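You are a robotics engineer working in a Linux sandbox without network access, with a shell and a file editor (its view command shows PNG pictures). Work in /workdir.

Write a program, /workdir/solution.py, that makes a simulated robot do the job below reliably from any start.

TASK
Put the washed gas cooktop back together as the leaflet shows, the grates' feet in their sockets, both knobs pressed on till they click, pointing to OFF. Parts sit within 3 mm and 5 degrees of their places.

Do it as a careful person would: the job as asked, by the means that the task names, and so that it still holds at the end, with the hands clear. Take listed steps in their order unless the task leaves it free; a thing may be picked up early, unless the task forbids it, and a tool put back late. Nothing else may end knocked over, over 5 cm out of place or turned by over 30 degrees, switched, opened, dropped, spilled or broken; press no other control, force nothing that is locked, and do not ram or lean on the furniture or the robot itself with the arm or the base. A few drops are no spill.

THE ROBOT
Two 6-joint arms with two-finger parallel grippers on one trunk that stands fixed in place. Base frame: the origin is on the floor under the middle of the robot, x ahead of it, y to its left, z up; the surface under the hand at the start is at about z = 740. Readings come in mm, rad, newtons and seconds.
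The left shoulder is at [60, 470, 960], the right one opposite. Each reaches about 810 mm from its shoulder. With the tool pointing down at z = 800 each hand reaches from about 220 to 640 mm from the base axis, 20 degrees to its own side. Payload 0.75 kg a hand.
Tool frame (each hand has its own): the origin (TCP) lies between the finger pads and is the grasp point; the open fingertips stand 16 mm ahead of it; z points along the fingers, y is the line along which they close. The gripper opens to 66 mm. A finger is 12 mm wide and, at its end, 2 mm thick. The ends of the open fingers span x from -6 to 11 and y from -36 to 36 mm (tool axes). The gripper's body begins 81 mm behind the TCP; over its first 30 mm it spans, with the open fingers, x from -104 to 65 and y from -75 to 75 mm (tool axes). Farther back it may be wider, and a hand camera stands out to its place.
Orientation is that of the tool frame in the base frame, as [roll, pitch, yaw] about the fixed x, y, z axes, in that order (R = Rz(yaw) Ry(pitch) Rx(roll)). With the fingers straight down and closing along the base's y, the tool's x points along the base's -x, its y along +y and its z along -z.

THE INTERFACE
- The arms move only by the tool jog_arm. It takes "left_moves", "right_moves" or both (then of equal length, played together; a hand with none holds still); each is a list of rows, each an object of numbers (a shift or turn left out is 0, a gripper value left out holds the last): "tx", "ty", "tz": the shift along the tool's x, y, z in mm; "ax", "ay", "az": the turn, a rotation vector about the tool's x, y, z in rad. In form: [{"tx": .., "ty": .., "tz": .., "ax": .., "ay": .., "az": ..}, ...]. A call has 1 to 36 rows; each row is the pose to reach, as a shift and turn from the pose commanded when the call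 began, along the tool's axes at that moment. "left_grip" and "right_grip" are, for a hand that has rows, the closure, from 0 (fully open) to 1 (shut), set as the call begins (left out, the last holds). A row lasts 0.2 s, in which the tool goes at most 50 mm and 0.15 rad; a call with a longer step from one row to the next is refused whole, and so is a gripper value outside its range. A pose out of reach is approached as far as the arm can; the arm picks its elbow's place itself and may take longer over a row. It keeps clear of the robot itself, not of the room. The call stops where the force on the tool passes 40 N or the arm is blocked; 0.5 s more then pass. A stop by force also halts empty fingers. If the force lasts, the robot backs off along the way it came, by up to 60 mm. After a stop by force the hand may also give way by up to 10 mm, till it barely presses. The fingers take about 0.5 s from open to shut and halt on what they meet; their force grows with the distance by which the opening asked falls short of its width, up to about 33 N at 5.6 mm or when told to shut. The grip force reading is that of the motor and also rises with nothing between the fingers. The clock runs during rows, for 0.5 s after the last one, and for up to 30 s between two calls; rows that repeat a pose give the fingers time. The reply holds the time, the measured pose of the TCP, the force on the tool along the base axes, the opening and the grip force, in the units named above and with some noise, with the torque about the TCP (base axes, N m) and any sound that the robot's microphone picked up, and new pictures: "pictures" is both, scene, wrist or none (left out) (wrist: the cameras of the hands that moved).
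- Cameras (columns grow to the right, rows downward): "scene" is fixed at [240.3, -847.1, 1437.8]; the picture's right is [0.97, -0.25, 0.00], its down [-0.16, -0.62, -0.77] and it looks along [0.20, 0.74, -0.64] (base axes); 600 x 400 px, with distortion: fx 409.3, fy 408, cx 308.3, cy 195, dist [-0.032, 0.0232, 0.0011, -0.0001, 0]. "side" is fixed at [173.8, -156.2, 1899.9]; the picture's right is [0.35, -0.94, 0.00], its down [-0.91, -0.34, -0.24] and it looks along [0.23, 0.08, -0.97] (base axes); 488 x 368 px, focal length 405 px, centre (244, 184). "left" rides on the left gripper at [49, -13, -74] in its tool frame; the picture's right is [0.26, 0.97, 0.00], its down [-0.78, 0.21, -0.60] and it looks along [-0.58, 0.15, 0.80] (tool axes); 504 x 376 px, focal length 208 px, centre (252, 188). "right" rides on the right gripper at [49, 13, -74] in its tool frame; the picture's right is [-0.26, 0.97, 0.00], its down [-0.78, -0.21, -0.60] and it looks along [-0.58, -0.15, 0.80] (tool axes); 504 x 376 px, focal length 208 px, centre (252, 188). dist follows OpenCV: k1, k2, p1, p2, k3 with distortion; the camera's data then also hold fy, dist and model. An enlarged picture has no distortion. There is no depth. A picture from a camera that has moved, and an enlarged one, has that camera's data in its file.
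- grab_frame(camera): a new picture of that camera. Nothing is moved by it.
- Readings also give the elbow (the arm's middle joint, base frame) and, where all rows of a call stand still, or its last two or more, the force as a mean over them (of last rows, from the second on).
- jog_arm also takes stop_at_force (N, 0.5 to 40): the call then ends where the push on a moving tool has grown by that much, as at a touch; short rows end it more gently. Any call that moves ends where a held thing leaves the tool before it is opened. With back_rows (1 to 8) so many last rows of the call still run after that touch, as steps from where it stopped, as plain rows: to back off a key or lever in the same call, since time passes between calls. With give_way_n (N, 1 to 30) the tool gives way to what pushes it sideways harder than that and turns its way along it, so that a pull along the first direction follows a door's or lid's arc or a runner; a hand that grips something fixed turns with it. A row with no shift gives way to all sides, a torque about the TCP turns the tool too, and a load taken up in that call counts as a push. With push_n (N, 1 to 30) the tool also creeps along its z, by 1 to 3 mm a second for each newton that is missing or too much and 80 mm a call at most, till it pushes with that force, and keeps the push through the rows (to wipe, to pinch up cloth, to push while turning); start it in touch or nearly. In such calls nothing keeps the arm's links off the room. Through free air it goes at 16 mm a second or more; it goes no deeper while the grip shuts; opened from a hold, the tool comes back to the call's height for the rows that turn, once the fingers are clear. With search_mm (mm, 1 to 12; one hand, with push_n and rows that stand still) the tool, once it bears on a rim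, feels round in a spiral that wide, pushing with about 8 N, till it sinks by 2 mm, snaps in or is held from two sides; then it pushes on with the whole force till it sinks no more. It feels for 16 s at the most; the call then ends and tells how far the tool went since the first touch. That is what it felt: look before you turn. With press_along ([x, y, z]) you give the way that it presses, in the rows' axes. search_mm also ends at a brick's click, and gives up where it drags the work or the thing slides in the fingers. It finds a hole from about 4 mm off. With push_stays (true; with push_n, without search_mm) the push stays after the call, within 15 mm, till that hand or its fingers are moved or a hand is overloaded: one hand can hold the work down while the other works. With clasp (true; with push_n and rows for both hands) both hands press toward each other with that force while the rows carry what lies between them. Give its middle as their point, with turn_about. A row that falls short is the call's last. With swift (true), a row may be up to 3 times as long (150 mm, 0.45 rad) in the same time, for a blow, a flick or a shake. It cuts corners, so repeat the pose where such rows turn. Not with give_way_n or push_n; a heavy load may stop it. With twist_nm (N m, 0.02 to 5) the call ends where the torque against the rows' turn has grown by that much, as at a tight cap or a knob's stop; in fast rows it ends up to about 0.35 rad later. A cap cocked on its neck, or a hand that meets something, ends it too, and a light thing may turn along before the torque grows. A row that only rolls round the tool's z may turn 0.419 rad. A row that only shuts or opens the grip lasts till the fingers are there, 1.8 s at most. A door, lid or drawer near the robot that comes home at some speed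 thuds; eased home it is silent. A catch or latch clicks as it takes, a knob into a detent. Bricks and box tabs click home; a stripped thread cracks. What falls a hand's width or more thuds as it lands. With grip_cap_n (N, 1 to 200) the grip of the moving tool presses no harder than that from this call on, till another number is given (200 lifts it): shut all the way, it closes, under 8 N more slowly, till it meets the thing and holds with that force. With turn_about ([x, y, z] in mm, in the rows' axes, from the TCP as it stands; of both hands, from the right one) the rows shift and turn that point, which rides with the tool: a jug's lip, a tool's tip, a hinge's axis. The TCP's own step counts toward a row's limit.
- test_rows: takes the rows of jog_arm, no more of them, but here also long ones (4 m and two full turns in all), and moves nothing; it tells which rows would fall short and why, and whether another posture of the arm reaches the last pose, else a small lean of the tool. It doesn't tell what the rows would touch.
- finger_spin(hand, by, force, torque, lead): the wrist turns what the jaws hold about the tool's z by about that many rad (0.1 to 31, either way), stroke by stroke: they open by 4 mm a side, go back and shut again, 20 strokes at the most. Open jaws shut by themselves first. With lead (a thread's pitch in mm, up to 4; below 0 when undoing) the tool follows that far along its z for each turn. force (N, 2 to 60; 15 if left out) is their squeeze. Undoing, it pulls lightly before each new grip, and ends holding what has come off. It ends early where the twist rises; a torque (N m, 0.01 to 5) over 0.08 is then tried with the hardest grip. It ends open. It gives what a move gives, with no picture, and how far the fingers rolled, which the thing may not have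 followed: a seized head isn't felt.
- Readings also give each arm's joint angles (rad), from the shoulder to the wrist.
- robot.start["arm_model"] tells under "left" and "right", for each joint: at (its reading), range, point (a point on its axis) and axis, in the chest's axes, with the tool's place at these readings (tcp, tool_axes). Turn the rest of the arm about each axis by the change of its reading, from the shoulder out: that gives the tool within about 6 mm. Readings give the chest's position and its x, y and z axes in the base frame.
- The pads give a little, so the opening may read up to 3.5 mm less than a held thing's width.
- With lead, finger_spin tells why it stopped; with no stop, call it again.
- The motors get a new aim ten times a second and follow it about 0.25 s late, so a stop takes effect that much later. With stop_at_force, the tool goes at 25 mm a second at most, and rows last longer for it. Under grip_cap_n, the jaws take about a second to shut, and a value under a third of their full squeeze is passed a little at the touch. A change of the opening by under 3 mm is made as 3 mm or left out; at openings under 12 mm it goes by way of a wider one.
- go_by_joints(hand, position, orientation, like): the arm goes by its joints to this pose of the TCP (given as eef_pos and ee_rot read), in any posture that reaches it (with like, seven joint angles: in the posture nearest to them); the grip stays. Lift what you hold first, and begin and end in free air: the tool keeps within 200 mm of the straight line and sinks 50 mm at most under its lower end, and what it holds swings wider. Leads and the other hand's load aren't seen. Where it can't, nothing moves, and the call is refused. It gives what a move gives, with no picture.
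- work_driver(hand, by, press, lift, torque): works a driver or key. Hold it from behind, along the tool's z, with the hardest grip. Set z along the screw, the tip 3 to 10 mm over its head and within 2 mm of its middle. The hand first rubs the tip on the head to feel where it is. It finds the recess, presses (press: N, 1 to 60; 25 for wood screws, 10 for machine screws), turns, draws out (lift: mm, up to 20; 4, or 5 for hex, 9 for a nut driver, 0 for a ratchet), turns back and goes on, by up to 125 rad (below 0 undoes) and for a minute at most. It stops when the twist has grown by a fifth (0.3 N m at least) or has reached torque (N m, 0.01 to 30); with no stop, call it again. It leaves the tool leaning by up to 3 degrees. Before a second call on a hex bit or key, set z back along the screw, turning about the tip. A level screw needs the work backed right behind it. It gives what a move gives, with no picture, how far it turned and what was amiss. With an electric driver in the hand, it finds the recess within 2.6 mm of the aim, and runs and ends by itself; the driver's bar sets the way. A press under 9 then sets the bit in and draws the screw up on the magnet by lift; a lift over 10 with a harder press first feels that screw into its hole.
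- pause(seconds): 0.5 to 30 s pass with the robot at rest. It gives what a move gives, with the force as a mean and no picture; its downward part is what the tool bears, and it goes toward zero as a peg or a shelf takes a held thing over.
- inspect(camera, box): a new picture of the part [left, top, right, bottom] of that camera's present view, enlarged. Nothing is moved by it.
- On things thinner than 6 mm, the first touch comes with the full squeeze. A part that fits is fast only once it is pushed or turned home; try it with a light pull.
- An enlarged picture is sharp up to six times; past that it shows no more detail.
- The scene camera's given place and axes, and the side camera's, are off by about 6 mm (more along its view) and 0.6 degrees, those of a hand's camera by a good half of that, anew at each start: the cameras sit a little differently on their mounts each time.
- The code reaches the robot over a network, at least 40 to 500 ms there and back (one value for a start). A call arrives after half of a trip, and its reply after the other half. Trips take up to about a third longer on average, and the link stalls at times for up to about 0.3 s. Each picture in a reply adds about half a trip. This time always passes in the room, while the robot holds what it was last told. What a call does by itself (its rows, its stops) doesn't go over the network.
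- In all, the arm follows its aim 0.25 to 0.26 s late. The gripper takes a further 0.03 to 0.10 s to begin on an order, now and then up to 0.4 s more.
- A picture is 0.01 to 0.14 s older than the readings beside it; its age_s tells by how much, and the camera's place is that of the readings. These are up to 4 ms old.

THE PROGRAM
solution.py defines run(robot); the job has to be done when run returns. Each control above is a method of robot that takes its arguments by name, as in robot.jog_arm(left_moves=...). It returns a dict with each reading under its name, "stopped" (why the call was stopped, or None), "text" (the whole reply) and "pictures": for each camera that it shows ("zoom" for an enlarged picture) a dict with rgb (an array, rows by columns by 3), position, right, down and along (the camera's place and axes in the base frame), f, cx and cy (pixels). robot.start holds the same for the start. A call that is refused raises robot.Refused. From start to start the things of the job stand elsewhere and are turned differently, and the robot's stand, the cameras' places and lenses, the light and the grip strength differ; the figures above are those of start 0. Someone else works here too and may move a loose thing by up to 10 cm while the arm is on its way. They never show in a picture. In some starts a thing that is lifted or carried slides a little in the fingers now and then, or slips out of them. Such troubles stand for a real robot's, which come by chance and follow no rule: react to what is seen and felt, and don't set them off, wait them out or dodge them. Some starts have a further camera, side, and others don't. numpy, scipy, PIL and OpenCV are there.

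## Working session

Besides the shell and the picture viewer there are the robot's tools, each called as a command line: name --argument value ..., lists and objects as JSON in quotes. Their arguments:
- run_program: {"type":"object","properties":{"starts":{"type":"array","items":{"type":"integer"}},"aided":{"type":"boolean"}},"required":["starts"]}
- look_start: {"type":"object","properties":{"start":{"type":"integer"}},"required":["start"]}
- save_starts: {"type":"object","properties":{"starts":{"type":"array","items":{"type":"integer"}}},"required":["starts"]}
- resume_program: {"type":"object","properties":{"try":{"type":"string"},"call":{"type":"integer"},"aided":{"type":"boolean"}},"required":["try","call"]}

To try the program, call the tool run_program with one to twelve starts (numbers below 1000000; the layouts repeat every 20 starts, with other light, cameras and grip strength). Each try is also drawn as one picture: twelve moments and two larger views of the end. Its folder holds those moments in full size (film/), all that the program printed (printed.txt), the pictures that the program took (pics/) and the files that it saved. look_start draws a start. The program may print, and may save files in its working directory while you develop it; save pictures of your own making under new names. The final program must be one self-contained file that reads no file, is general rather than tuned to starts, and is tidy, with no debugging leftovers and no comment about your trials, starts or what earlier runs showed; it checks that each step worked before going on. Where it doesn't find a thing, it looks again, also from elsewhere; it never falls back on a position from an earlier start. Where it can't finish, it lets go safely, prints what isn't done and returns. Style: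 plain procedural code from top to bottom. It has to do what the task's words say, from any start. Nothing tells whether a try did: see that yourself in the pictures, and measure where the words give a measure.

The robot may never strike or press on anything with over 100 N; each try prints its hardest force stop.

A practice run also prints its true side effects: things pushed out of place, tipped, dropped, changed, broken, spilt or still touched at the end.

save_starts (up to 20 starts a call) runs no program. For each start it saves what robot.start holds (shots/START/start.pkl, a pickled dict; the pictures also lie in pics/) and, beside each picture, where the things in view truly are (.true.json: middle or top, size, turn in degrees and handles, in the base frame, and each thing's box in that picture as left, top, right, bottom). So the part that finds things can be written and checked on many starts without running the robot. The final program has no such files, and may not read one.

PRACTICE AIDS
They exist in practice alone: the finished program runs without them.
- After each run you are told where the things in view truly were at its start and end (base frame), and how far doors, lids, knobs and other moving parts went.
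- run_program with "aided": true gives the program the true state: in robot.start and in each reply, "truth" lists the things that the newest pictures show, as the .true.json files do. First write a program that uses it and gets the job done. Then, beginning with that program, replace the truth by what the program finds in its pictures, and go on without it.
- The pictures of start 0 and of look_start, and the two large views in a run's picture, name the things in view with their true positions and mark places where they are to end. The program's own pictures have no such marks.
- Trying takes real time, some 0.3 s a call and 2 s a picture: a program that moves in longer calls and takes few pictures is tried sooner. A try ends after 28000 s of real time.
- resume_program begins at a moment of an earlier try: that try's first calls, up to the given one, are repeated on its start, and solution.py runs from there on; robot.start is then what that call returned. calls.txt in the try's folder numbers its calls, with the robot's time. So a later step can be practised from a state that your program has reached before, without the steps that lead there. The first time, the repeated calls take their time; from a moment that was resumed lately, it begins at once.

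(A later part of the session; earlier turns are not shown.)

```bash
cd /workdir && grep -n "pan grate" runs/020_start26/trace.txt | head -40; awk '/^pan grate right/{f=1} f' runs/020_start26/trace.txt | head -150
```

```text
12:    seen pan grate 740.0 1.0 1.0 [683.8 475.5 737.8] 1.26
13:    seen pan grate 740.0 1.0 1.0 [689.  476.2 733.1] 1.43
15:    seen pan grate 740.0 1.0 0.85 [684.5 477.1 739. ] 1.38
18:    seen pan grate 740.0 1.0 0.54 [683.3 475.3 739.6] 1.33
21:    seen pan grate 740.0 1.0 1.0 [ 636.1 -223.4  739.2] 74.28
22:    seen pan grate 740.0 1.0 1.0 [ 640.9 -224.5  734.4] 74.33
182:pan grate left left 10.3 18.0 (52.5, 0, 57) pull t 744.1
189:pan grate left left 0.1 14.0 (52.5, 0, 57) seat t 802.0
211:pan grate right right 13.75 54.0 (-52.5, 0, 57) seat t 867.4
277:TROUBLE the pan grate does not go into its seat 1272.7
281:    seen pan grate 802.0 0.75 0.38 [526.3   7.2 797.6] 85.61
282:    seen pan grate 802.0 0.65 0.63 [541.4  14.9 783.8] 85.68
pan grate right right 13.75 54.0 (-52.5, 0, 57) seat t 867.4
    look 1.0 [-2.4  4.5  0.2] [ 0.3 -0.1  0.3]
    look 0.94 [-0.1  0.2  0.1] [-0.1  0.5 -0.1]
    look 0.82 [-3.1  1.5  1.1] [-0.1  0.1  0.1]
  grip [-0.3  0.6  0.6] 56.6
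    held 0.09 0.82 [ 1.6  1.3 -0.9] [-0.2  0.1 -0.1] 56.6
  lift 44.03 [-0.2 66.9  7.4  6.1 -6.8 -7. ]
    held 0.41 0.81 [-0.7 -0.   1.1] [ 0.  -1.   0.1] 56.6
    held 0.8 0.81 56.6
    top 1.0 1.0 19 [0.2 2.3 0.3] [-0.  0.  0.]
  at [-3.3 -4.6 75.3] [-1.1  1.4  0.1] [ -9.3 -12.9  -5.5]
    held 0.8 0.8 56.6
    top 1.0 1.0 21 [-0.1 -0.1 -0.1] [-0.1 -0.  -0. ]
  at [-1.3 -2.1 27.8] [-0.9  1.2 -0. ] [ 1.4  1.6 -2.6]
    held 0.77 0.78 56.6
    top 1.0 0.0 11 [ 0.1 -0.1 -0.1] [0. 0. 0.]
  at [-3.4 -0.9  9.2] [-0.8  0.9 -0.1] [ 2.1  4.6 -2.3]
    held 0.63 0.81 56.6
    top 1.0 0.0 9 [ 0.2 -0.1 -0.2] [0. 0. 0.]
  at [2.9 1.4 7.9] [ 0.2 -0.4  0. ] [ 3.3  3.3 10.9]
    held 0.71 0.8 56.6
    top 1.0 1.0 19 [-0.1  0.2  0.2] [0.1 0.1 0.1]
  at [ 1.1 -1.  22.9] [-2.4  1.1 -0.3] [-4.8 -6.9 -5.9]
    held 0.71 0.81 56.6
    top 1.0 1.0 12 [ 0.  -0.2 -0.2] [-0.  -0.1 -0. ]
  at [-0.2  0.4 11.5] [-1.7  1.  -0.1] [ 3.2  5.5 -3.4]
    held 0.51 0.81 [-0.9  0.8 -1. ] [-0.1  0.4  0.9] 56.6
    top 1.0 0.0 9 [0.  0.1 0. ] [0. 0. 0.]
  at [1.2 1.6 8.1] [0.  0.2 0.1] [3.3 4.5 6.7]
    held 0.42 0.8 [-0.4  0.1  0.5] [-0.  -1.1 -0. ] 56.6
    top 1.0 1.0 20 [-0.3  0.1  0.2] [-0.1  0.   0. ]
  at [ 3.   0.4 24.1] [-2.2  0.1 -0. ] [-1.6 -2.7 -3.7]
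    held 0.8 0.8 56.6
    top 1.0 1.0 14 [ 0.   0.  -0.1] [-0.  0. -0.]
  at [ 0.7  0.2 14.6] [-1.7  0.7 -0.5] [-1.8 -3.7 -3. ]
    held 0.52 0.8 [-0.5  0.4 -0.9] [-0.3  0.6  0.5] 56.6
    top 1.0 0.0 8 [ 0.1 -0.  -0. ] [0. 0. 0.]
  at [1.2 1.7 8. ] [0.1 0.3 0.3] [2.4 5.6 9. ]
    held 0.63 0.8 56.6
    top 1.0 1.0 20 [-0.1 -0.1  0.1] [-0.  -0.1  0.1]
  at [-1.  -1.9 23.9] [-2.3  1.2 -0.1] [-5.4 -6.5 -4. ]
    held 0.44 0.81 [-0.7  0.   1.1] [-0.  -0.9 -0. ] 56.6
    top 0.98 1.0 12 [ 0.3  0.1 -0.1] [0.1 0.1 0.1]
  at [ 0.9 -0.1  9.8] [-1.1  0.3 -0.9] [-4.5 -4.2 -1.3]
    held 0.45 0.81 [ 0.1 -0.  -1.1] [0.1 0.7 0.2] 56.6
    top 0.98 0.0 9 [ 0.  -0.1 -0.1] [0. 0. 0.]
  at [1.2 1.4 8.1] [0.1 0.2 0.1] [7.1 9.3 8.8]
    held 0.52 0.82 [-0.7 -0.2  1.3] [-0.2 -1.2 -0.2] 56.6
    top 1.0 1.0 19 [-0.2  0.1  0.2] [0.  0.1 0.1]
  at [ 1.3  1.6 22.4] [-2.3  0.2  0.2] [-1.9 -3.3 -3.3]
    held 0.81 0.81 56.6
    top 1.0 1.0 16 [-0.  -0.1  0.1] [-0.  -0.1  0.1]
  at [-0.   1.6 15.3] [-2.   0.8 -0.1] [-0.5 -0.6 -3.7]
    held 0.29 0.81 [ 1.7 -0.8 -1.6] [ 0.6  0.3 -1.1] 56.6
    top 1.0 0.0 5 [ 0.1  0.  -0.2] [0. 0. 0.]
  at [-3.   2.8  3.6] [-2.1  0.3  0.7] [-10.4   4.1  11.1]
    held 0.43 0.84 [-1.6 -0.1  2.4] [ 0.3 -1.9  0.2] 56.6
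    held 0.44 0.84 [-1.3  0.   1.8] [ 0.3 -2.   0.2] 56.6
    top 0.96 0.91 33 [ 0.1 -0.1  0.3] [0.2 0.1 0.1]
  at [-1.7 -0.9 42.8] [-4.5 -0.8 -0.5] [-0.9 -0.4 -3.7]
    held 0.81 0.82 56.6
    top 0.96 1.0 17 [-0.1  0.1  0.3] [ 0.1 -0.   0.2]
  at [ 0.6  1.4 16.3] [-1.4  1.2 -0.2] [ 4.9  5.9 -3.8]
    held 0.47 0.82 [-0.6  0.5 -0.9] [-0.3  0.7  0.5] 56.6
    top 0.95 0.0 8 [ 0.   0.1 -0.2] [0. 0. 0.]
  at [1.7 1.5 7.7] [-0.   0.4  0.5] [ 8.4 10.5  8. ]
TROUBLE the pan grate does not go into its seat 1272.7
   ! 1275 [] stopped in row 5 (right hand): the arm was blocked; the commanded pose is now the measured one
   ! 1278 [] stopped in row 7 (right hand): the arm was blocked; the commanded pose is now the measured one
   ! 1283 [] stopped in row 14 (right hand): the arm was blocked; the commanded pose is now the measured one
    seen pan grate 802.0 0.75 0.38 [526.3   7.2 797.6] 85.61
    seen pan grate 802.0 0.65 0.63 [541.4  14.9 783.8] 85.68
END bowlL(1.0,-1.0,0,-0) headL(0.0,1.0,0,0) capL(1.0,1.0,0,0) grateL(1.0,1.0,0,0) bowlR(1.0,-1.0,0,0) headR(0.0,1.0,0,0) capR(0.0,2.0,0,-0) grateR(38.0,-22.0,-10,-1) knobL(-321.0,-88.0,-64,114) knobR(442.0,-13.0,-64,-66)
```

```bash
cd /workdir && cat dev/a7.py; cat dev/st.py; cat dev/a24.py; cat dev/vw.py; python3 dev/st.py 020 "pan grate"
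```

```text
from vw import *
import json,glob,time
def mk(s):
    T={}
    for f in glob.glob(f'/workdir/shots/{s}/pics/*.true.json'):
        d=json.load(open(f));d=d if isinstance(d,list) else d.get('things',d)
        for t in d: T[(t['name'],tuple(t['centre']))]=t
    T=list(T.values());c=[t for t in T if t['name']=='gas cooktop'][0]
    w=dict(arms=fake(s),cooktop=shift(*c['centre'][:2],DECK)@turn(z=np.radians(c['yaw']))@shift(y=-12))
    w['parts']=[new_part(n%z if '%' in n else n,sd) for n in ("drip bowl","%s burner head","%s burner cap","pan grate","burner knob") for z,sd in(('large','left'),('small','right'))]
    for p in w['parts']:
        c=sorted([t for t in T if t['name']==p['name']],key=lambda t:-t['centre'][1])
        c=[t for t in c if 'burner h' in p['name'] or 'cap' in p['name'] or (t['centre'][1]>w['cooktop'][1,3])==(p['side']=='left')]
        if c: p['pose']=shift(*c[0]['centre'][:2],TABLE)@turn(z=np.radians(c[0]['yaw']+90))
    S.search=lambda *a:0;survey(w)
    return w
if __name__=='__main__':
  for s in range(20):
    w=mk(s);o=[];t=time.time()
    for p in w['parts']:
        if p['pose'] is None: o.append('    --   ');continue
        q=plan_route(w,p)
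        while q['how']=='pull':
            o.append('(pull %.0f/%.0f %s)'%(q['cost'],np.degrees(q['lean']),(q['end']-q['start'])[:2,3].round()));p['pose']=q['end'];q=plan_route(w,p)
        q['seat']=q['how']=='seat'
        o.append('%s%5.0f/%2.0f'%(q['arm']['name'][0] if q['seat'] else q['arm']['name'][0].upper(),q['cost'],np.degrees(q['lean'])) if 'arm' in q else '   inf   ')
        if not q['seat']: o[-1]+=str(q['end'][:3,3].round().astype(int))
        p['pose']=w['cooktop']@p['place']
    print('%2d'%s,w['cooktop'][:2,3].round(),' '.join(o),round(time.time()-t))
import sys,glob,re,numpy as np
# per move: kind lean how | looks | n lowers | last at | placed
only=sys.argv[2] if len(sys.argv)>2 else None
nums=lambda s:[float(x) for x in re.findall(r'-?\d+\.?\d*(?:e-?\d+)?',s)]
for r in sorted(glob.glob('runs/'+sys.argv[1]+'*')):
    M=[];m=None
    for l in open(r+'/trace.txt'):
        if re.match(r'(drip|large|small|pan|burner) ',l):
            w=l.split(' (')[0].split(); m=dict(name=' '.join(w[:-4]),side=w[-4][0],arm=w[-3][0],cost=float(w[-2]),lean=float(w[-1]),how=l.split(') ')[1].split(' t ')[0],t=nums(l)[-1],look=[],at=[],placed=[],held=[],top=[],press=[],tr=[],grip=None,lift=None);M.append(m)
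        elif m:
            k=l.split()[0]
            if k in('look','at','placed','held','top','press'): m[k].append(nums(l))
            elif k in('grip','lift'): m[k]=nums(l)
            elif k in('TROUBLE','!') and 'snap' not in l: m['tr'].append(l.strip()[:70])
    for m in M:
        n=(len(m['at'])-1)//3; flags=[]
        if n>1: flags.append('tries %d'%n)
        if len(m['placed'])>1: flags.append('placed %s'%[p[0] for p in m['placed']])
        if m['look'] and min(x[0] for x in m['look'])<.7: flags.append('look %s'%[x[0] for x in m['look']])
        if m['held'] and min(max(x[:2]) for x in m['held'])<.55: flags.append('held %.2f'%min(max(x[:2]) for x in m['held']))
        if m['top'] and min(x[0] for x in m['top'])<.7: flags.append('top %.2f'%min(x[0] for x in m['top']))
        if m['grip'] and np.linalg.norm(m['grip'][:3])>2: flags.append('grip %s'%m['grip'])
        if m['lift'] and m['lift'][0]<32: flags.append('lift %s'%m['lift'][0])
        if m['press'] and m['press'][-1][0]>33: flags.append('press %s'%m['press'][-1][0])
        if m['placed'] and (np.linalg.norm(m['placed'][-1][1:3])>2.3 or np.linalg.norm(m['placed'][-1][4:])>2.5): flags.append('off %s'%m['placed'][-1])
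        flags+=m['tr']
        if (only and only in m['name']) or (not only and flags):
            print(r.split('start')[1],m['name'],m['side'],m['arm'],'c%.0f'%m['cost'],'l%.0f'%m['lean'],m['how'],'t%.0f'%m['t'],*([m['at'][-2:]] if only else []),*flags)
from vw import *
import sys
np.set_printoptions(precision=1,suppress=True,linewidth=200)
run=sys.argv[1]; t0,t1=map(float,sys.argv[2:4])
P=load(run); L=pickle.load(open(f'runs/{run}/log.pkl','rb')); arms=fake(int(run.split('start')[1]))
l=[x for x in open(f'runs/{run}/trace.txt') if x.startswith('calibrated')][0]
for a,s in zip(arms,l.split('[')[1:3]): a['offset']=np.radians([float(v) for v in s.split(']')[0].split()])
H=[p for p in P if p['tag']=='held']; T=[p for p in P if p['tag']=='top']
for e in L:
    if t0<e['t']<t1 and e['held']:
        a=arms[e['hand']=='right']; h=[x for x in H if x['t']<=e['t']][-1]; c=[x for x in T if x['t']<=e['t']][-1]['found']
        G=lambda q:forward(a,q+a['offset'])[0]@inv(forward(a,h['q']+a['offset'])[0])@h['found']
        g=G(e['q']); u=moved(inv(c),g[:3,3]); kind=KINDS[e['held']]
        place=shift(np.sign(u[0])*100,-97 if 'knob' in e['held'] else 30,kind['seat']); place=place@turn(z=np.round(heading_of(inv(c)@g)/(np.pi/2))*np.pi/2 if kind['period'] else heading_of(inv(c)@g))
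        f=to_step(inv(c@place)@g); k=to_step(inv(c@place)@G(e['aim']))
        print(round(e['t']),f[:3],np.degrees(f[3:]),'aim',k[:3].round(),'lag',(1000*(e['q']-e['aim'])).round().astype(int),e['force'].round().astype(int),'L' if h['t']==e['t'] else '')
import sys;sys.path.insert(0,'/workdir')
import solution as S,pickle,numpy as np,cv2
from solution import *
def draw(p,things,k=1,text=None):
    im=p['rgb'].copy();im[p['hidden']>0]=im[p['hidden']>0]*[1,1,.6]+[0,0,70]
    im=cv2.resize(im,None,fx=k,fy=k,interpolation=cv2.INTER_CUBIC)
    for sh,T in things:
        for x in outline(p,sh,T)[2]: cv2.circle(im,(int((x[0]*k-.5)*16),int((x[1]*k-.5)*16)),12,(0,255,0),-1,cv2.LINE_AA,4)
    if text: cv2.putText(im,text,(4,16),0,.5,(255,0,255),1)
    return im
def tile(ims,n,name='view/a.png'):
    H=max(i.shape[0] for i in ims); W=max(i.shape[1] for i in ims)
    g=np.zeros(((len(ims)+n-1)//n*H,n*W,3),np.uint8)
    for k,i in enumerate(ims): g[k//n*H:k//n*H+i.shape[0],k%n*W:k%n*W+i.shape[1]]=i
    cv2.imwrite(name,g[:,:,::-1])
def load(run):
    P=pickle.load(open(f'/workdir/runs/{run}/pics.pkl','rb'))
    for p in P:
        if 'rgb' in p: p['smooth']=cv2.GaussianBlur(np.float32(p['rgb']/p.get('white',1)),(0,0),.8)
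    return P
def fake(s=0):
    class R: start=pickle.load(open(f'/workdir/shots/{s%20}/start.pkl','rb'))
    return [new_arm(R,h) for h in('left','right')]
23 pan grate l l c2 l26 seat t710 [[-0.2, -0.8, 11.2, -0.3, 0.1, 0.2, 2.9, -1.2, -2.9], [-0.4, -0.1, 0.1, -0.1, 0.0, -0.1, -6.1, 2.9, -2.3]]
23 pan grate r r c4 l34 seat t796 [[-1.0, 1.2, 12.2, 0.4, 0.2, -0.2, -0.5, 0.2, -1.6], [0.3, 1.1, 0.3, 0.0, 0.1, 0.3, -5.8, -3.1, -3.5]]
24 pan grate l l c0 l10 seat t680 [[-0.6, -0.2, 12.7, 0.3, 0.5, -0.2, -0.4, 0.7, -2.7], [-0.2, 1.2, 0.6, 0.1, 0.3, 0.1, 1.7, -1.4, -3.5]]
24 pan grate r r c2 l22 seat t755 [[-0.5, 0.2, 12.9, 0.3, 0.5, -0.2, -0.6, 0.9, -3.5], [-0.1, -0.1, 0.2, 0.4, 0.2, -0.0, 0.0, -1.3, -2.7]]
26 pan grate l l c10 l18 pull t744 []
26 pan grate l l c0 l14 seat t802 [[-1.4, -0.5, 12.6, 0.2, 0.4, -0.2, 1.9, -0.6, -1.5], [0.8, -0.4, -0.3, 0.0, -0.1, -0.0, 1.2, 0.1, 0.3]]
26 pan grate r r c14 l54 seat t867 [[0.6, 1.4, 16.3, -1.4, 1.2, -0.2, 4.9, 5.9, -3.8], [1.7, 1.5, 7.7, -0.0, 0.4, 0.5, 8.4, 10.5, 8.0]] tries 6 TROUBLE the pan grate does not go into its seat 1272.7 ! 1275 [] stopped in row 5 (right hand): the arm was blocked; the comm ! 1278 [] stopped in row 7 (right hand): the arm was blocked; the comm ! 1283 [] stopped in row 14 (right hand): the arm was blocked; the com
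27 pan grate l l c3 l22 seat t778 [] look [1.0, 0.11] TROUBLE the pan grate is not where it was 793.4
27 pan grate l l c3 l22 seat t802 [[-7.6, -1.1, 11.0, -1.4, 0.2, 0.1, -4.6, 4.4, -6.4], [-0.3, 0.8, -0.9, -0.2, 0.2, -0.1, 8.9, -6.3, 3.6]]
27 pan grate r r c10 l18 pull t892 []
27 pan grate r r c1 l22 seat t947 [[-0.1, 0.5, 13.3, -0.3, 0.4, 0.1, 0.0, -0.1, -3.4], [-0.9, 0.1, 1.2, -0.3, 0.7, -0.1, -7.5, -5.2, -5.7]]
28 pan grate l l c0 l10 seat t814 [[0.2, 0.8, 10.9, 0.4, 0.3, -0.0, 2.1, -0.9, -3.3], [-0.6, 0.1, -0.6, 0.1, 0.1, -0.2, -5.8, 3.5, -3.2]]
28 pan grate r r c10 l18 pull t888 []
28 pan grate r r c0 l18 seat t924 [[-0.8, -0.3, 8.1, -0.4, 0.6, -0.2, 2.1, 1.0, -3.6], [0.5, 0.7, -0.4, -0.0, 0.1, -0.3, 1.4, 1.8, 2.5]]
30 pan grate l l c56 l42 pull t1041 []
30 pan grate l l c11 l22 pull t1088 []
30 pan grate l l c2 l30 seat t1138 [[-0.2, 0.2, 10.7, 0.1, 0.3, 0.1, -4.1, 4.0, -4.1], [-0.9, -0.4, 0.3, 0.1, 0.2, 0.0, -3.5, 4.0, -2.8]]
30 pan grate r r c2 l30 seat t1199 [[0.5, 0.8, 13.8, -0.1, 0.3, 0.1, -2.9, -1.6, -4.4], [0.7, 0.1, -0.4, -0.2, 0.1, 0.1, -8.3, -6.9, -2.3]]
31 pan grate l l c1 l22 seat t688 [[-0.1, 0.7, 12.6, 0.2, 0.2, -0.0, 1.2, 0.2, -1.7], [-0.9, 0.1, 0.0, 0.3, 0.2, -0.0, -2.6, 2.5, -2.7]]
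31 pan grate r r c1 l22 seat t756 [[-0.7, 0.5, 13.8, 0.0, 0.1, 0.1, -0.9, -0.1, -3.3], [-0.1, 0.2, 0.8, -0.0, 0.0, 0.2, 0.0, 0.8, -1.5]]
32 pan grate l l c0 l10 seat t770 [[-0.8, 0.3, 14.5, 0.3, 0.5, -0.1, 0.2, -0.2, -2.2], [-0.6, 0.5, 0.0, 0.1, 0.3, -0.1, -1.3, 2.1, -2.9]]
32 pan grate r r c0 l14 seat t870 [[-0.6, -0.9, 13.1, -0.2, 0.4, 0.0, 0.9, 1.7, -1.8], [-0.4, 0.1, 1.6, -0.0, 0.1, -0.2, 1.7, 0.6, -2.6]]
33 pan grate l l c1 l18 seat t777 [[-0.9, 1.6, 11.1, 0.6, 0.4, 0.0, 0.0, 0.7, -3.8], [-0.8, 0.5, 0.6, 0.3, 0.3, -0.1, -2.7, 2.2, -2.5]]
33 pan grate r r c0 l10 seat t856 [[0.6, 0.4, 14.2, -0.1, 0.4, -0.2, 1.3, 0.6, -2.1], [-0.5, 0.0, 1.4, -0.0, 0.2, -0.1, -3.0, -2.0, -3.5]]
34 pan grate l l c1 l22 seat t688 [[-0.8, 0.8, 12.5, 0.4, 0.3, 0.2, 2.8, -2.7, -2.8], [-0.9, -0.1, 0.3, 0.2, 0.3, -0.1, 1.7, -0.7, -1.5]]
34 pan grate r r c11 l14 pull t769 []
34 pan grate r r c2 l26 seat t813 [[0.8, -2.2, 12.3, -0.5, 0.6, -0.4, -2.1, -0.8, -3.4], [1.4, 0.2, -0.3, -0.3, 0.2, 0.0, 4.2, 3.7, 0.3]]
35 pan grate l l c0 l14 seat t632 [[-1.4, 0.4, 13.6, 0.1, 0.3, 0.0, -0.1, 0.0, -3.2], [-0.2, 0.4, -0.2, 0.1, -0.0, 0.1, -2.5, 1.3, -0.9]]
35 pan grate r r c0 l14 seat t718 [[-1.0, -1.0, 11.6, -0.6, 0.7, -0.1, 0.5, 1.1, -2.6], [-0.5, -0.1, 0.5, -0.4, 0.3, 0.1, -3.1, -2.0, -3.4]]
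38 pan grate l l c39 l26 pull t808 []
38 pan grate l l c2 l30 seat t852 [[-0.4, 1.0, 11.8, 0.0, 0.1, -0.1, -0.7, 0.7, -3.1], [-0.1, -0.1, -0.4, 0.1, -0.2, 0.1, -1.9, 1.1, -1.9]]
38 pan grate r r c3 l34 seat t944 [[-1.5, -0.6, 13.5, -0.2, 0.4, 0.1, 0.4, 0.2, -2.0], [-0.0, 0.3, 1.1, -0.1, -0.2, 0.1, 0.4, 0.1, -2.4]]
```

```bash
cd /workdir && timeout 550 python3 dev/a7.py
```

```text
 0 [500.  -2.] l    0/ 6 r    0/ 6 l    2/30 r    7/46 l    0/14 r    1/14 l    6/38 r    0/14 l    4/ 2 r    3/ 2 1
 1 [542. 149.] l    0/ 2 r    8/42 l    0/14 l    7/26 l    0/ 6 l    4/26 l    0/18 (pull 52/30 [-72. -34.]) (pull 21/14 [-51.  19.]) r   12/50 l    4/ 2 R   10/ 2[322 -11 740] 8
 2 [529. -59.] l    3/22 r    0/ 2 l    8/46 r    2/26 l    3/26 r    0/10 l    2/26 r    0/10 l    6/ 2 r    0/ 2 1
 3 [551.  23.] l    1/10 r    1/18 l    5/42 L   11/ 6[371   6 740] l    1/22 r    2/26 l    2/26 r    4/34 l    4/ 2 r    1/ 2 2
 4 [521.  70.] l    0/ 2 r    3/18 l    1/22 L   11/ 2[321  54 740] l    1/10 r    3/26 l    0/10 r    2/22 l    0/ 6 r    2/ 2 2
 5 [ 574. -101.] l    8/38 r    1/ 6 r   12/42 r    0/18 l    8/42 r    1/14 l    9/38 r    7/42 L   15/14[334  39 740] r    0/ 6 7
 6 [535. 150.] l    0/ 6 r    8/38 R   10/14[440 -10 802] l    6/26 l    0/ 6 l    3/26 (pull 10/22 [-73. -32.]) l    0/14 (pull 19/14 [-28.  11.]) r   10/46 l    2/ 2 r    9/30 10
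 7 [563. -50.] l    3/22 r    1/14 R   11/ 2[ 332 -139  740] r    2/26 l    3/30 r    2/22 l    3/22 (pull 10/18 [-53.  14.]) r    1/22 l    3/10 r    2/ 2 3
 8 [495.  16.] l    0/ 2 r    1/ 6 l    1/22 L    9/ 2[297 -34 740] l    0/10 r    2/14 l    0/10 (pull 10/18 [-79. -14.]) r    0/14 l    1/ 2 r    6/ 2 3
 9 [557.  17.] l    1/10 r    2/18 R    9/ 6[ 361 -110  740] L   12/ 6[376  30 740] l    2/22 r    2/26 l    1/18 r    2/22 l    6/ 2 r    1/ 2 3
10 [535. -48.] l    2/18 r    0/ 6 R   11/ 2[ 339 -138  740] r    0/18 R   10/ 2[ 339 -138  740] r    1/14 (pull 54/38 [-77.  20.]) (pull 11/18 [-53.  14.]) l    1/22 r    2/30 l    5/ 2 R   14/18[ 431 -353  740] 8
11 [525.  -6.] l    2/14 r    0/ 6 l    8/46 r    6/42 l    2/22 r    0/14 l    1/22 r    1/22 l    2/ 2 r    4/ 2 1
12 [502.   1.] l    0/ 2 r    1/ 6 l    4/38 L   12/ 2[405  31 802] l    1/14 r    0/18 l    0/10 r    0/14 l    2/ 2 r    5/ 2 2
13 [520. -60.] l    2/14 r    0/ 6 R   10/ 2[337 -39 740] L    9/ 2[293  -4 740] l    2/22 r    1/14 l    1/18 r    0/10 l    3/ 2 r    8/ 2 3
14 [574.  24.] l    2/18 r    3/22 l    3/34 L   11/ 6[395  51 740] l    2/22 r    4/30 l    1/22 r    5/38 l    1/ 2 r    2/ 6 2
15 [512.  -5.] l    0/ 6 r    0/10 l    2/30 r    4/38 l    1/14 r    1/18 l    0/14 r    0/14 l    4/ 2 r    4/ 2 1
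16 [511.   1.] l    1/ 6 r    0/ 6 l    2/30 r    2/30 l    1/18 r    1/14 l    2/30 r    0/10 l    5/ 2 r    3/ 2 0
17 [507.  37.] l    0/ 2 r    1/10 l    0/18 r    3/34 l    0/10 r    1/22 l    0/ 6 r    1/18 l    1/ 2 r    1/ 2 0
18 [543.  35.] l    1/ 6 r    2/18 l    1/18 L   10/ 2[323  75 740] l    1/18 r    2/26 (pull 43/30 [-68.  42.]) l    5/38 r    3/34 l    2/10 r    1/ 6 4
19 [589.  12.] l    2/22 r    3/26 l    3/34 L   13/14[408 -25 740] l    3/26 r    3/30 (pull 54/38 [-79.  13.]) (pull 12/18 [-54.   9.]) l    2/30 (pull 13/18 [-78. -17.]) r    2/30 l    5/ 2 r    4/ 6 10
```

```bash
cd /workdir && python3 dev/a24.py 020_start26 900 1030; cat dev/a11.py; head -20 runs/020_start26/calls.txt
```

```text
904 [  66.4 -264.8  -17.2] [ -1.    0.9 -14.8] aim [  78. -259.   28.] lag [ 0 67  7  6 -7 -7] [  5   3 -11] L
909 [-4.  -5.1 74.6] [-1.2  1.4  0.1] aim [ 1. -1. 99.] lag [-1 20 20 12  1 -9] [ -9 -13  -6] L
912 [-2.3 -2.4 27.4] [-0.9  1.3  0. ] aim [ 2.  2. 47.] lag [ -3  24  -4  23  10 -25] [ 1  2 -3] L
915 [-4.  -1.5  8.6] [-0.9  1.1 -0. ] aim [ 1.  3. 31.] lag [ 0 25  6 17  7 -6] [ 2  5 -2] L
919 [-3.1 -0.6  7.9] [-0.9  0.6  0.3] aim [ 4.  4. 31.] lag [  3  26   4  18  11 -16] [-5 -7 -2] 
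922 [ 0.6 -0.5  7.7] [ 0.  -0.  -0.2] aim [ 6.  4. 33.] lag [ 1 27 10 10  5  1] [-1 -1 -3] 
925 [ 0.4 -0.5  7.7] [-0.1  0.3  0. ] aim [ 6.  5. 34.] lag [-1 28 11 15  1 -4] [-2 -3 -3] 
929 [ 2.1 -0.4  7.2] [-0.  -0.2 -0.2] aim [ 5.  4. 24.] lag [-2 19  5 11  6 -3] [0 0 2] 
932 [2.5 0.2 7.4] [ 0.  -0.7  0.1] aim [ 4.  5. 20.] lag [-2 14  7 -2  2  2] [3 6 4] 
935 [2.4 0.2 7.4] [ 0.  -0.6  0.1] aim [ 2.  5. 16.] lag [-2 10  6 -8  1  1] [6 7 5] 
938 [2.4 0.2 7.4] [ 0.  -0.6  0.1] aim [ 0.  4. 12.] lag [ -3   6   4 -14   1   0] [1 2 7] 
942 [2.5 0.3 7.4] [ 0.1 -0.6  0.2] aim [-1.  4.  8.] lag [ -4   2   3 -20  -1   0] [1 4 9] 
945 [1.8 0.8 7.5] [ 0.2 -0.2  0. ] aim [-3.  4.  5.] lag [ -5   1  -8 -12   3 -11] [ 3  3 11] L
946 [1.5 0.8 7.6] [ 0.2 -0.2  0.1] aim [ 5.  4. 18.] lag [ 0  3 18  1 -4  2] [ -7 -10   3] 
950 [-0.3 -1.6 10.1] [-1.7  0.9 -0.2] aim [ 4.  3. 31.] lag [ 0 20 13  9  0 -3] [ -8 -10  -2] 
953 [ 0.5 -2.9 18.5] [-2.6  1.2 -0.2] aim [ 6.  3. 43.] lag [ -2  25   9  18   5 -17] [-5 -6 -5] 
956 [ 1.5 -1.4 23.7] [-2.2  1.  -0.4] aim [ 6.  4. 49.] lag [ -3  26   8  19   5 -15] [-3 -5 -4] 
960 [ 2.3 -1.4 24.9] [-2.4  0.8 -0.4] aim [ 6.  4. 50.] lag [ -2  28   7  14   5 -14] [ 0  1 -3] 
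963 [ 0.5 -1.6 22.1] [-2.4  1.2 -0.2] aim [ 6.  5. 51.] lag [-2 26 20 13 -1 -9] [-5 -7 -6] L
966 [-0.7  0.1 10.9] [-1.7  1.1 -0.1] aim [ 5.  6. 41.] lag [-1 29 20 10 -4 -5] [ 3  6 -3] L
970 [-0.3  1.   9.4] [-1.3  1.  -0.4] aim [ 6.  6. 37.] lag [ 1 31  8 13  6 -6] [ -7 -11  -3] 
973 [1.5 2.1 8.1] [-0.5  0.4 -0.5] aim [ 6.  6. 33.] lag [ 1 30  5  8  5  7] [0 0 0] 
976 [2.3 2.8 7.1] [-0.2  0.1 -0.6] aim [ 5.  5. 29.] lag [ 2 32 -1  1  4 23] [ 0 -1 -1] 
980 [2.1 2.7 7. ] [-0.2  0.2 -0.5] aim [ 4.  3. 25.] lag [ 2 30 -8  2  6 28] [5 7 2] 
983 [1.4 1.7 6.3] [-0.7 -0.   0.2] aim [ 3.  2. 21.] lag [ 2 21  4 -9 -4 34] [1 2 4] 
986 [0.9 1.3 6.2] [-0.8  0.3  0.3] aim [ 2.  1. 17.] lag [ 2 21 -9 -1  2 15] [ 9 14  5] 
989 [0.8 0.9 6.2] [-0.8 -0.1  0.7] aim [ 1.  0. 13.] lag [ 2 11  1 -8 -7  9] [4 6 6] 
992 [0.5 1.5 7.4] [-0.   0.3  0.1] aim [ 1.  0. 10.] lag [  2  11 -11  -4   0 -10] [3 4 7] L
994 [0.5 1.5 7.5] [-0.   0.3  0.1] aim [ 3.  4. 18.] lag [ 1 10  7  1  2  0] [-5 -6  3] 
998 [-1.9 -1.  10.1] [-1.6  1.4 -0.1] aim [ 3.  3. 31.] lag [ 0 20 15  9 -3  1] [-6 -8 -3] 
1001 [-0.7 -2.7 18.6] [-2.6  1.4 -0.3] aim [ 4.  3. 44.] lag [ -1  25  12  13   6 -11] [ -7 -11  -4] 
1004 [ 0.8  0.2 23.5] [-2.1  0.2 -0. ] aim [ 6.  5. 49.] lag [ -1  25  14  14   1 -13] [-2 -3 -4] L
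1008 [-1.4 -0.4 14.2] [-1.7  0.8 -0.5] aim [ 4.  6. 39.] lag [  1  27   7  13  11 -12] [-2 -4 -3] L
1011 [-3.   1.3  9.6] [-1.4  1.   0.1] aim [ 4.  6. 35.] lag [  2  27  10  14   6 -12] [ -8 -10  -4] 
1014 [-1.3  0.8  8.9] [-1.1  0.9 -0.3] aim [ 6.  5. 35.] lag [ 2 29  8 15  6 -8] [ 0  3 -2] 
1018 [-1.3  0.8  9.2] [-1.3  0.9 -0. ] aim [ 6.  5. 36.] lag [  1  29   7  19   5 -13] [-7 -7 -3] 
1021 [0.7 0.  9.9] [-1.3  0.5 -0.2] aim [ 6.  5. 36.] lag [  0  30   5  13   3 -10] [ 0  1 -3] 
1024 [0.4 0.1 9.4] [-1.2  0.4 -0.4] aim [ 4.  5. 35.] lag [ 0 29 11  3  0  5] [ -7 -12  -4] 
1027 [-0.5  0.8  8.8] [-0.8  0.8 -0.5] aim [ 3.  5. 35.] lag [-1 30 13  5 -2 14] [ 3  4 -1] 
from vw import *
import sys,glob
def crop(p,T,things,size=150,k=2,text=None):
    u,v=pixels(p,moved(inv(p['pose']),T[:3,3]+[0,0,10])); u=int(np.clip(u-size/2,0,504-size)); v=int(np.clip(v-size/2,0,376-size))
    g=dict(p,rgb=np.uint8(255*(p['rgb']/255.)**.6))
    im=draw(g,things,k)[v*k:(v+size)*k,u*k:(u+size)*k].copy()
    if text: cv2.putText(im,text,(4,14),0,.42,(255,0,255),1)
    return im
if __name__=='__main__':
  ims=[]
  for r in sys.argv[1:]:
    for p in load(r):
        if p['tag']=='held':
            g=gap(p['found'],p['old'])
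            if (norm(g[:3])>2.5 or norm(g[3:])>.1) and p['name']!='drip bowl':
                print(r,round(p['t']),p['name'],g[:3],np.degrees(g[3:]))
                ims.append(crop(p,p['found'],[(KINDS[p['name']]['shape'],p['found'])],text='%s %d'%(r[-7:],p['t'])))
  tile(ims[:16],4)
1 6.7 s jog_arm
2 7.7 s go_by_joints
3 14.4 s jog_arm
4 15.4 s go_by_joints
5 20.2 s jog_arm
6 20.5 s grab_frame
7 24.6 s jog_arm
8 24.9 s grab_frame
9 30.4 s jog_arm
10 30.7 s grab_frame
11 34.9 s jog_arm
12 35.1 s grab_frame
13 37.7 s jog_arm
14 37.9 s grab_frame
15 41.3 s jog_arm
16 41.5 s grab_frame
17 47.7 s jog_arm
18 52.6 s jog_arm
19 52.8 s grab_frame
20 56.5 s jog_arm
```

```bash
cd /workdir && ls shots/6/pics shots/1/pics; python3 - <<'E'
import cv2,numpy as np,glob
ims=[]
for s in (1,6,5):
    row=[]
    for c in ('scene','side'):
        f=glob.glob(f'shots/{s}/pics/*{c}.png')
        im=cv2.imread(f[0]) if f else np.zeros((400,600,3),np.uint8)
        row.append(cv2.resize(im,(600,400)))
    ims.append(np.hstack(row))
cv2.imwrite('view/a.png',np.vstack(ims))
E
```

```text
shots/1/pics:
000_left.json
000_left.png
000_left.true.json
000_right.json
000_right.png
000_right.true.json
000_scene.json
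000_scene.png
000_scene.true.json
000_side.json
000_side.png
000_side.true.json

shots/6/pics:
000_left.json
000_left.png
000_left.true.json
000_right.json
000_right.png
000_right.true.json
000_scene.json
000_scene.png
000_scene.true.json
000_side.json
000_side.png
000_side.true.json
```

View /workdir/view/a.png

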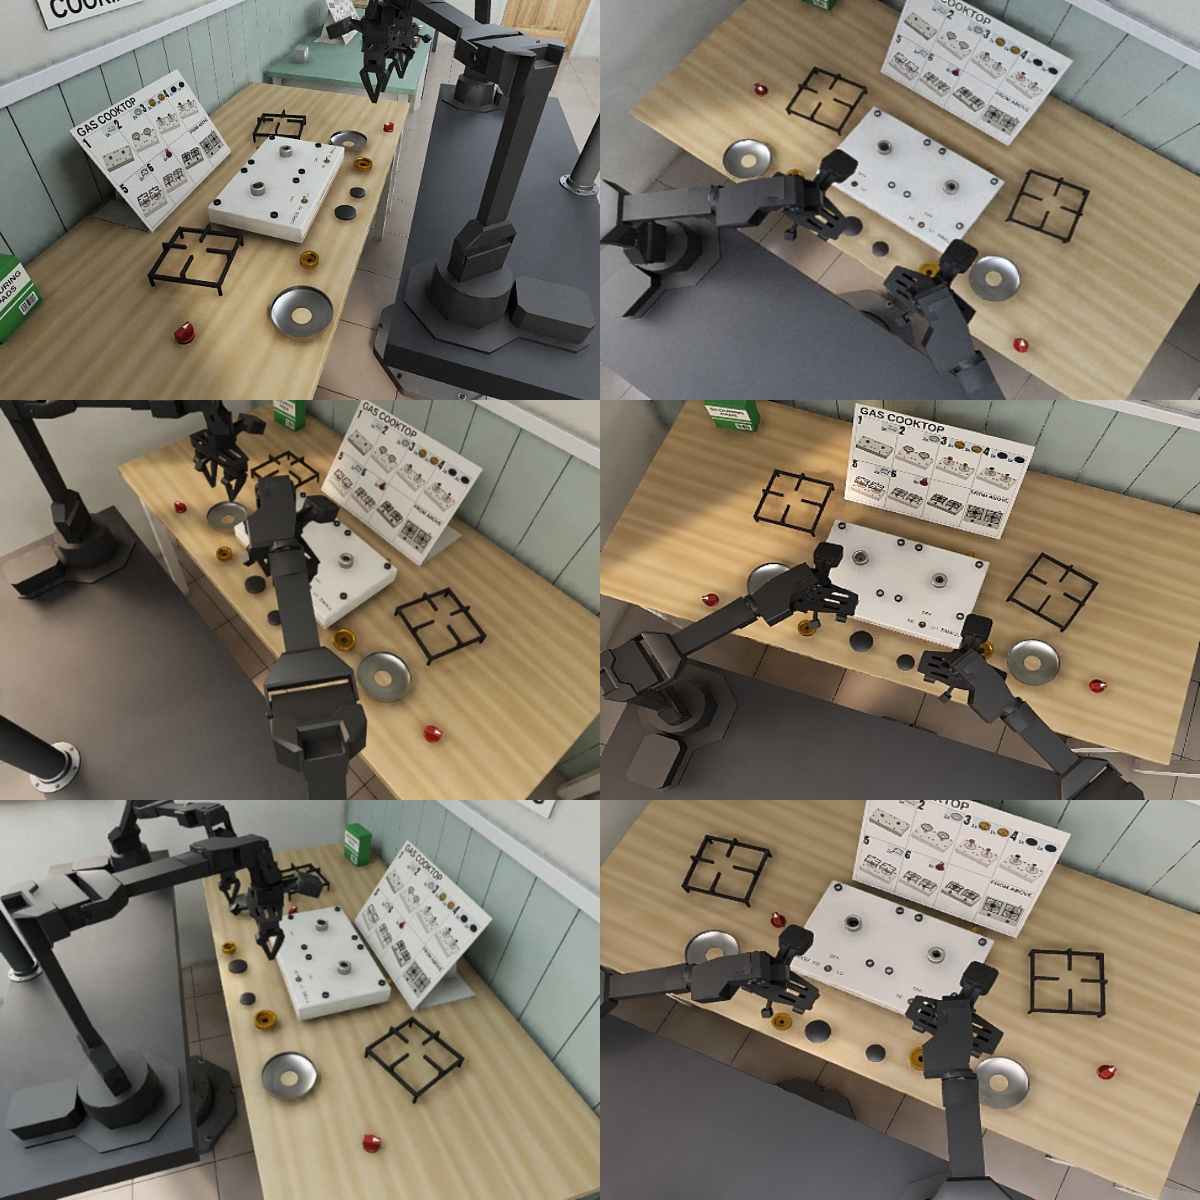

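```bash
cd /workdir && python3 dev/a24.py 020_start31 712 752; echo; python3 dev/a24.py 020_start23 820 870; echo;  python3 dev/a24.py 020_start27 825 890
```

```text
722 [-258.6  -68.   -18.6] [-1.2  0.4 43.2] aim [-258.  -52.   19.] lag [-1 63 19  7 -7  6] [-1 -2 -9] L
728 [-2.5  5.1 97.7] [ 0.3 -0.2 -0.1] aim [  4.  -0. 120.] lag [ 2 22 19  3  7  8] [-7  4 -6] L
730 [-2.1  3.1 32.2] [ 0.4  0.8 -0.6] aim [ 3. -1. 45.] lag [ 2 18  1 -3 12 14] [ 1 -2 -2] L
734 [ 0.2  0.9 20.7] [ 0.2  0.4 -0.2] aim [ 5. -3. 35.] lag [ 2 20  4 -1  7 12] [ 1 -1 -3] 
737 [ 0.1  0.4 13.1] [ 0.1  0.2 -0. ] aim [ 5. -4. 28.] lag [ 2 16 11  0  1 10] [ 1  0 -2] L
740 [-0.3 -0.  10.3] [ 0.1  0.3 -0.2] aim [ 5. -4. 25.] lag [ 2 17 10 -1  3 13] [-1  1 -2] 
744 [ 0.5 -0.6  6.1] [0.1 0.2 0. ] aim [ 5. -4. 21.] lag [ 2 20  4 -1  5 12] [ 0  0 -3] 
747 [-0.4 -0.4  2.5] [ 0.2  0.2 -0. ] aim [ 5. -4. 17.] lag [ 1 19  5  0  7 11] [ 1 -1 -2] 
750 [-0.5 -0.3  0.2] [ 0.3  0.2 -0. ] aim [ 5. -4. 16.] lag [-1 20  4  3  8  9] [-3  2 -3] L

835 [  63.7 -247.7  -21.9] [ 0.3  1.3 31.1] aim [  80. -242.   25.] lag [  0  68  12 -10   5  22] [-1  0 -9] L
840 [-4.5  1.8 77.5] [ 1.4  1.1 -0.5] aim [ 2. -3. 99.] lag [-2 23 13 -7  5 13] [-10  -6  -7] L
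842 [-4.7  0.4 30.6] [ 0.5  1.  -0.4] aim [ 1. -2. 46.] lag [ -1  21   0 -14   9  14] [ 2  0 -2] L
845 [-1.2  0.4 19.8] [ 0.5  0.2 -0.3] aim [ 4. -3. 36.] lag [-2 21  4 -9  6 14] [ 0  1 -3] 
848 [-1.1  0.7 11.7] [ 0.4  0.2 -0.3] aim [ 5. -3. 29.] lag [-2 21  5 -8  6 17] [ 0  0 -2] L
852 [ 0.5 -0.  10.5] [-0.   0.   0.1] aim [ 6. -4. 27.] lag [-1 21  4 -9  6 16] [-1  0 -2] 
855 [0.1 0.8 3.8] [ 0.2  0.1 -0. ] aim [ 5. -4. 23.] lag [ 0 23  7 -7  3 15] [-2 -1 -4] 
858 [ 0.1  0.5 -0.3] [0.  0.1 0.3] aim [ 5. -5. 18.] lag [ 0 22  7 -8  4 11] [-6 -3 -4] L

831 [ 15.2 452.3 -17.3] [0.1 1.2 1.1] aim [ 33. 450.  16.] lag [ -1  53  24   2  -3 -15] [  0   0 -10] L
838 [-12.   -9.3  71.8] [-2.5  1.   0.5] aim [-4. -7. 92.] lag [  6   5  48  -1 -15   1] [-12   9  -8] L
842 [-12.3 -12.7  80.3] [-3.   1.5  0.1] aim [ -7. -10. 100.] lag [ 2 24  8  2  6 -2] [-4  2 -4] 
845 [-11.  -11.4  89.1] [-2.7  1.1  0.3] aim [ -8.  -8. 110.] lag [-1 29  2  2 10 -4] [ 3 -2 -2] 
848 [-12.2 -10.5  85.2] [-2.9  1.2  0.5] aim [ -8.  -6. 114.] lag [-1 33 18  2  0 -3] [ 7 -5 -2] 
851 [-11.1  -8.8 100.3] [-2.   0.5  0.4] aim [ -9.  -5. 120.] lag [-2 29 -1  3 12 -6] [-11   8  -8] 
854 [-13.   -8.2  86.9] [-3.2  1.5  0.7] aim [ -9.  -4. 109.] lag [ 0 23 19  0  1  0] [ 4 -3 -2] L
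857 [-7.2 -1.2  9. ] [-1.4  0.2  0.1] aim [ 3.  2. 46.] lag [ 8 51 10  0  4  6] [-5  4 -6] L
862 [ 0.6 -4.5  7.3] [-0.5  0.2  0. ] aim [ 6.  0. 26.] lag [ 0 20 14  2  3 -3] [-4  3 -3] 
865 [ 0.6 -2.4  7.1] [-0.2  0.2 -0.2] aim [ 6.  4. 28.] lag [-2 24 11  3  7 -3] [-8  6 -5] 
868 [-0.1 -1.5  3.3] [-0.2  0.1  0. ] aim [ 5.  6. 30.] lag [-2 25 27  0 -9  0] [-6  4 -6] 
872 [ 0.6  0.8 12.9] [ 0.1 -0.1  0. ] aim [ 5.  7. 35.] lag [-2 26 10  2  4 -3] [-3  3 -4] 
875 [-0.5  0.4  7.2] [-0.2  0.3  0.2] aim [ 4.  5. 28.] lag [-2 26  7  4  4 -8] [ 0 -1 -4] 
878 [-0.6 -0.4  9.4] [-0.4  0.3 -0. ] aim [ 5.  5. 30.] lag [-1 25  7  3  8 -6] [-10   6  -5] 
881 [-0.   1.1  4.3] [-0.3  0.2  0. ] aim [ 5.  5. 22.] lag [ 0 25  1  1  8 -5] [-6  4 -3] 
884 [-0.4  0.2 -0.6] [-0.2  0.3 -0. ] aim [ 4.  4. 19.] lag [ 0 25  8  3  0 -5] [ 9 -6  4] L
```

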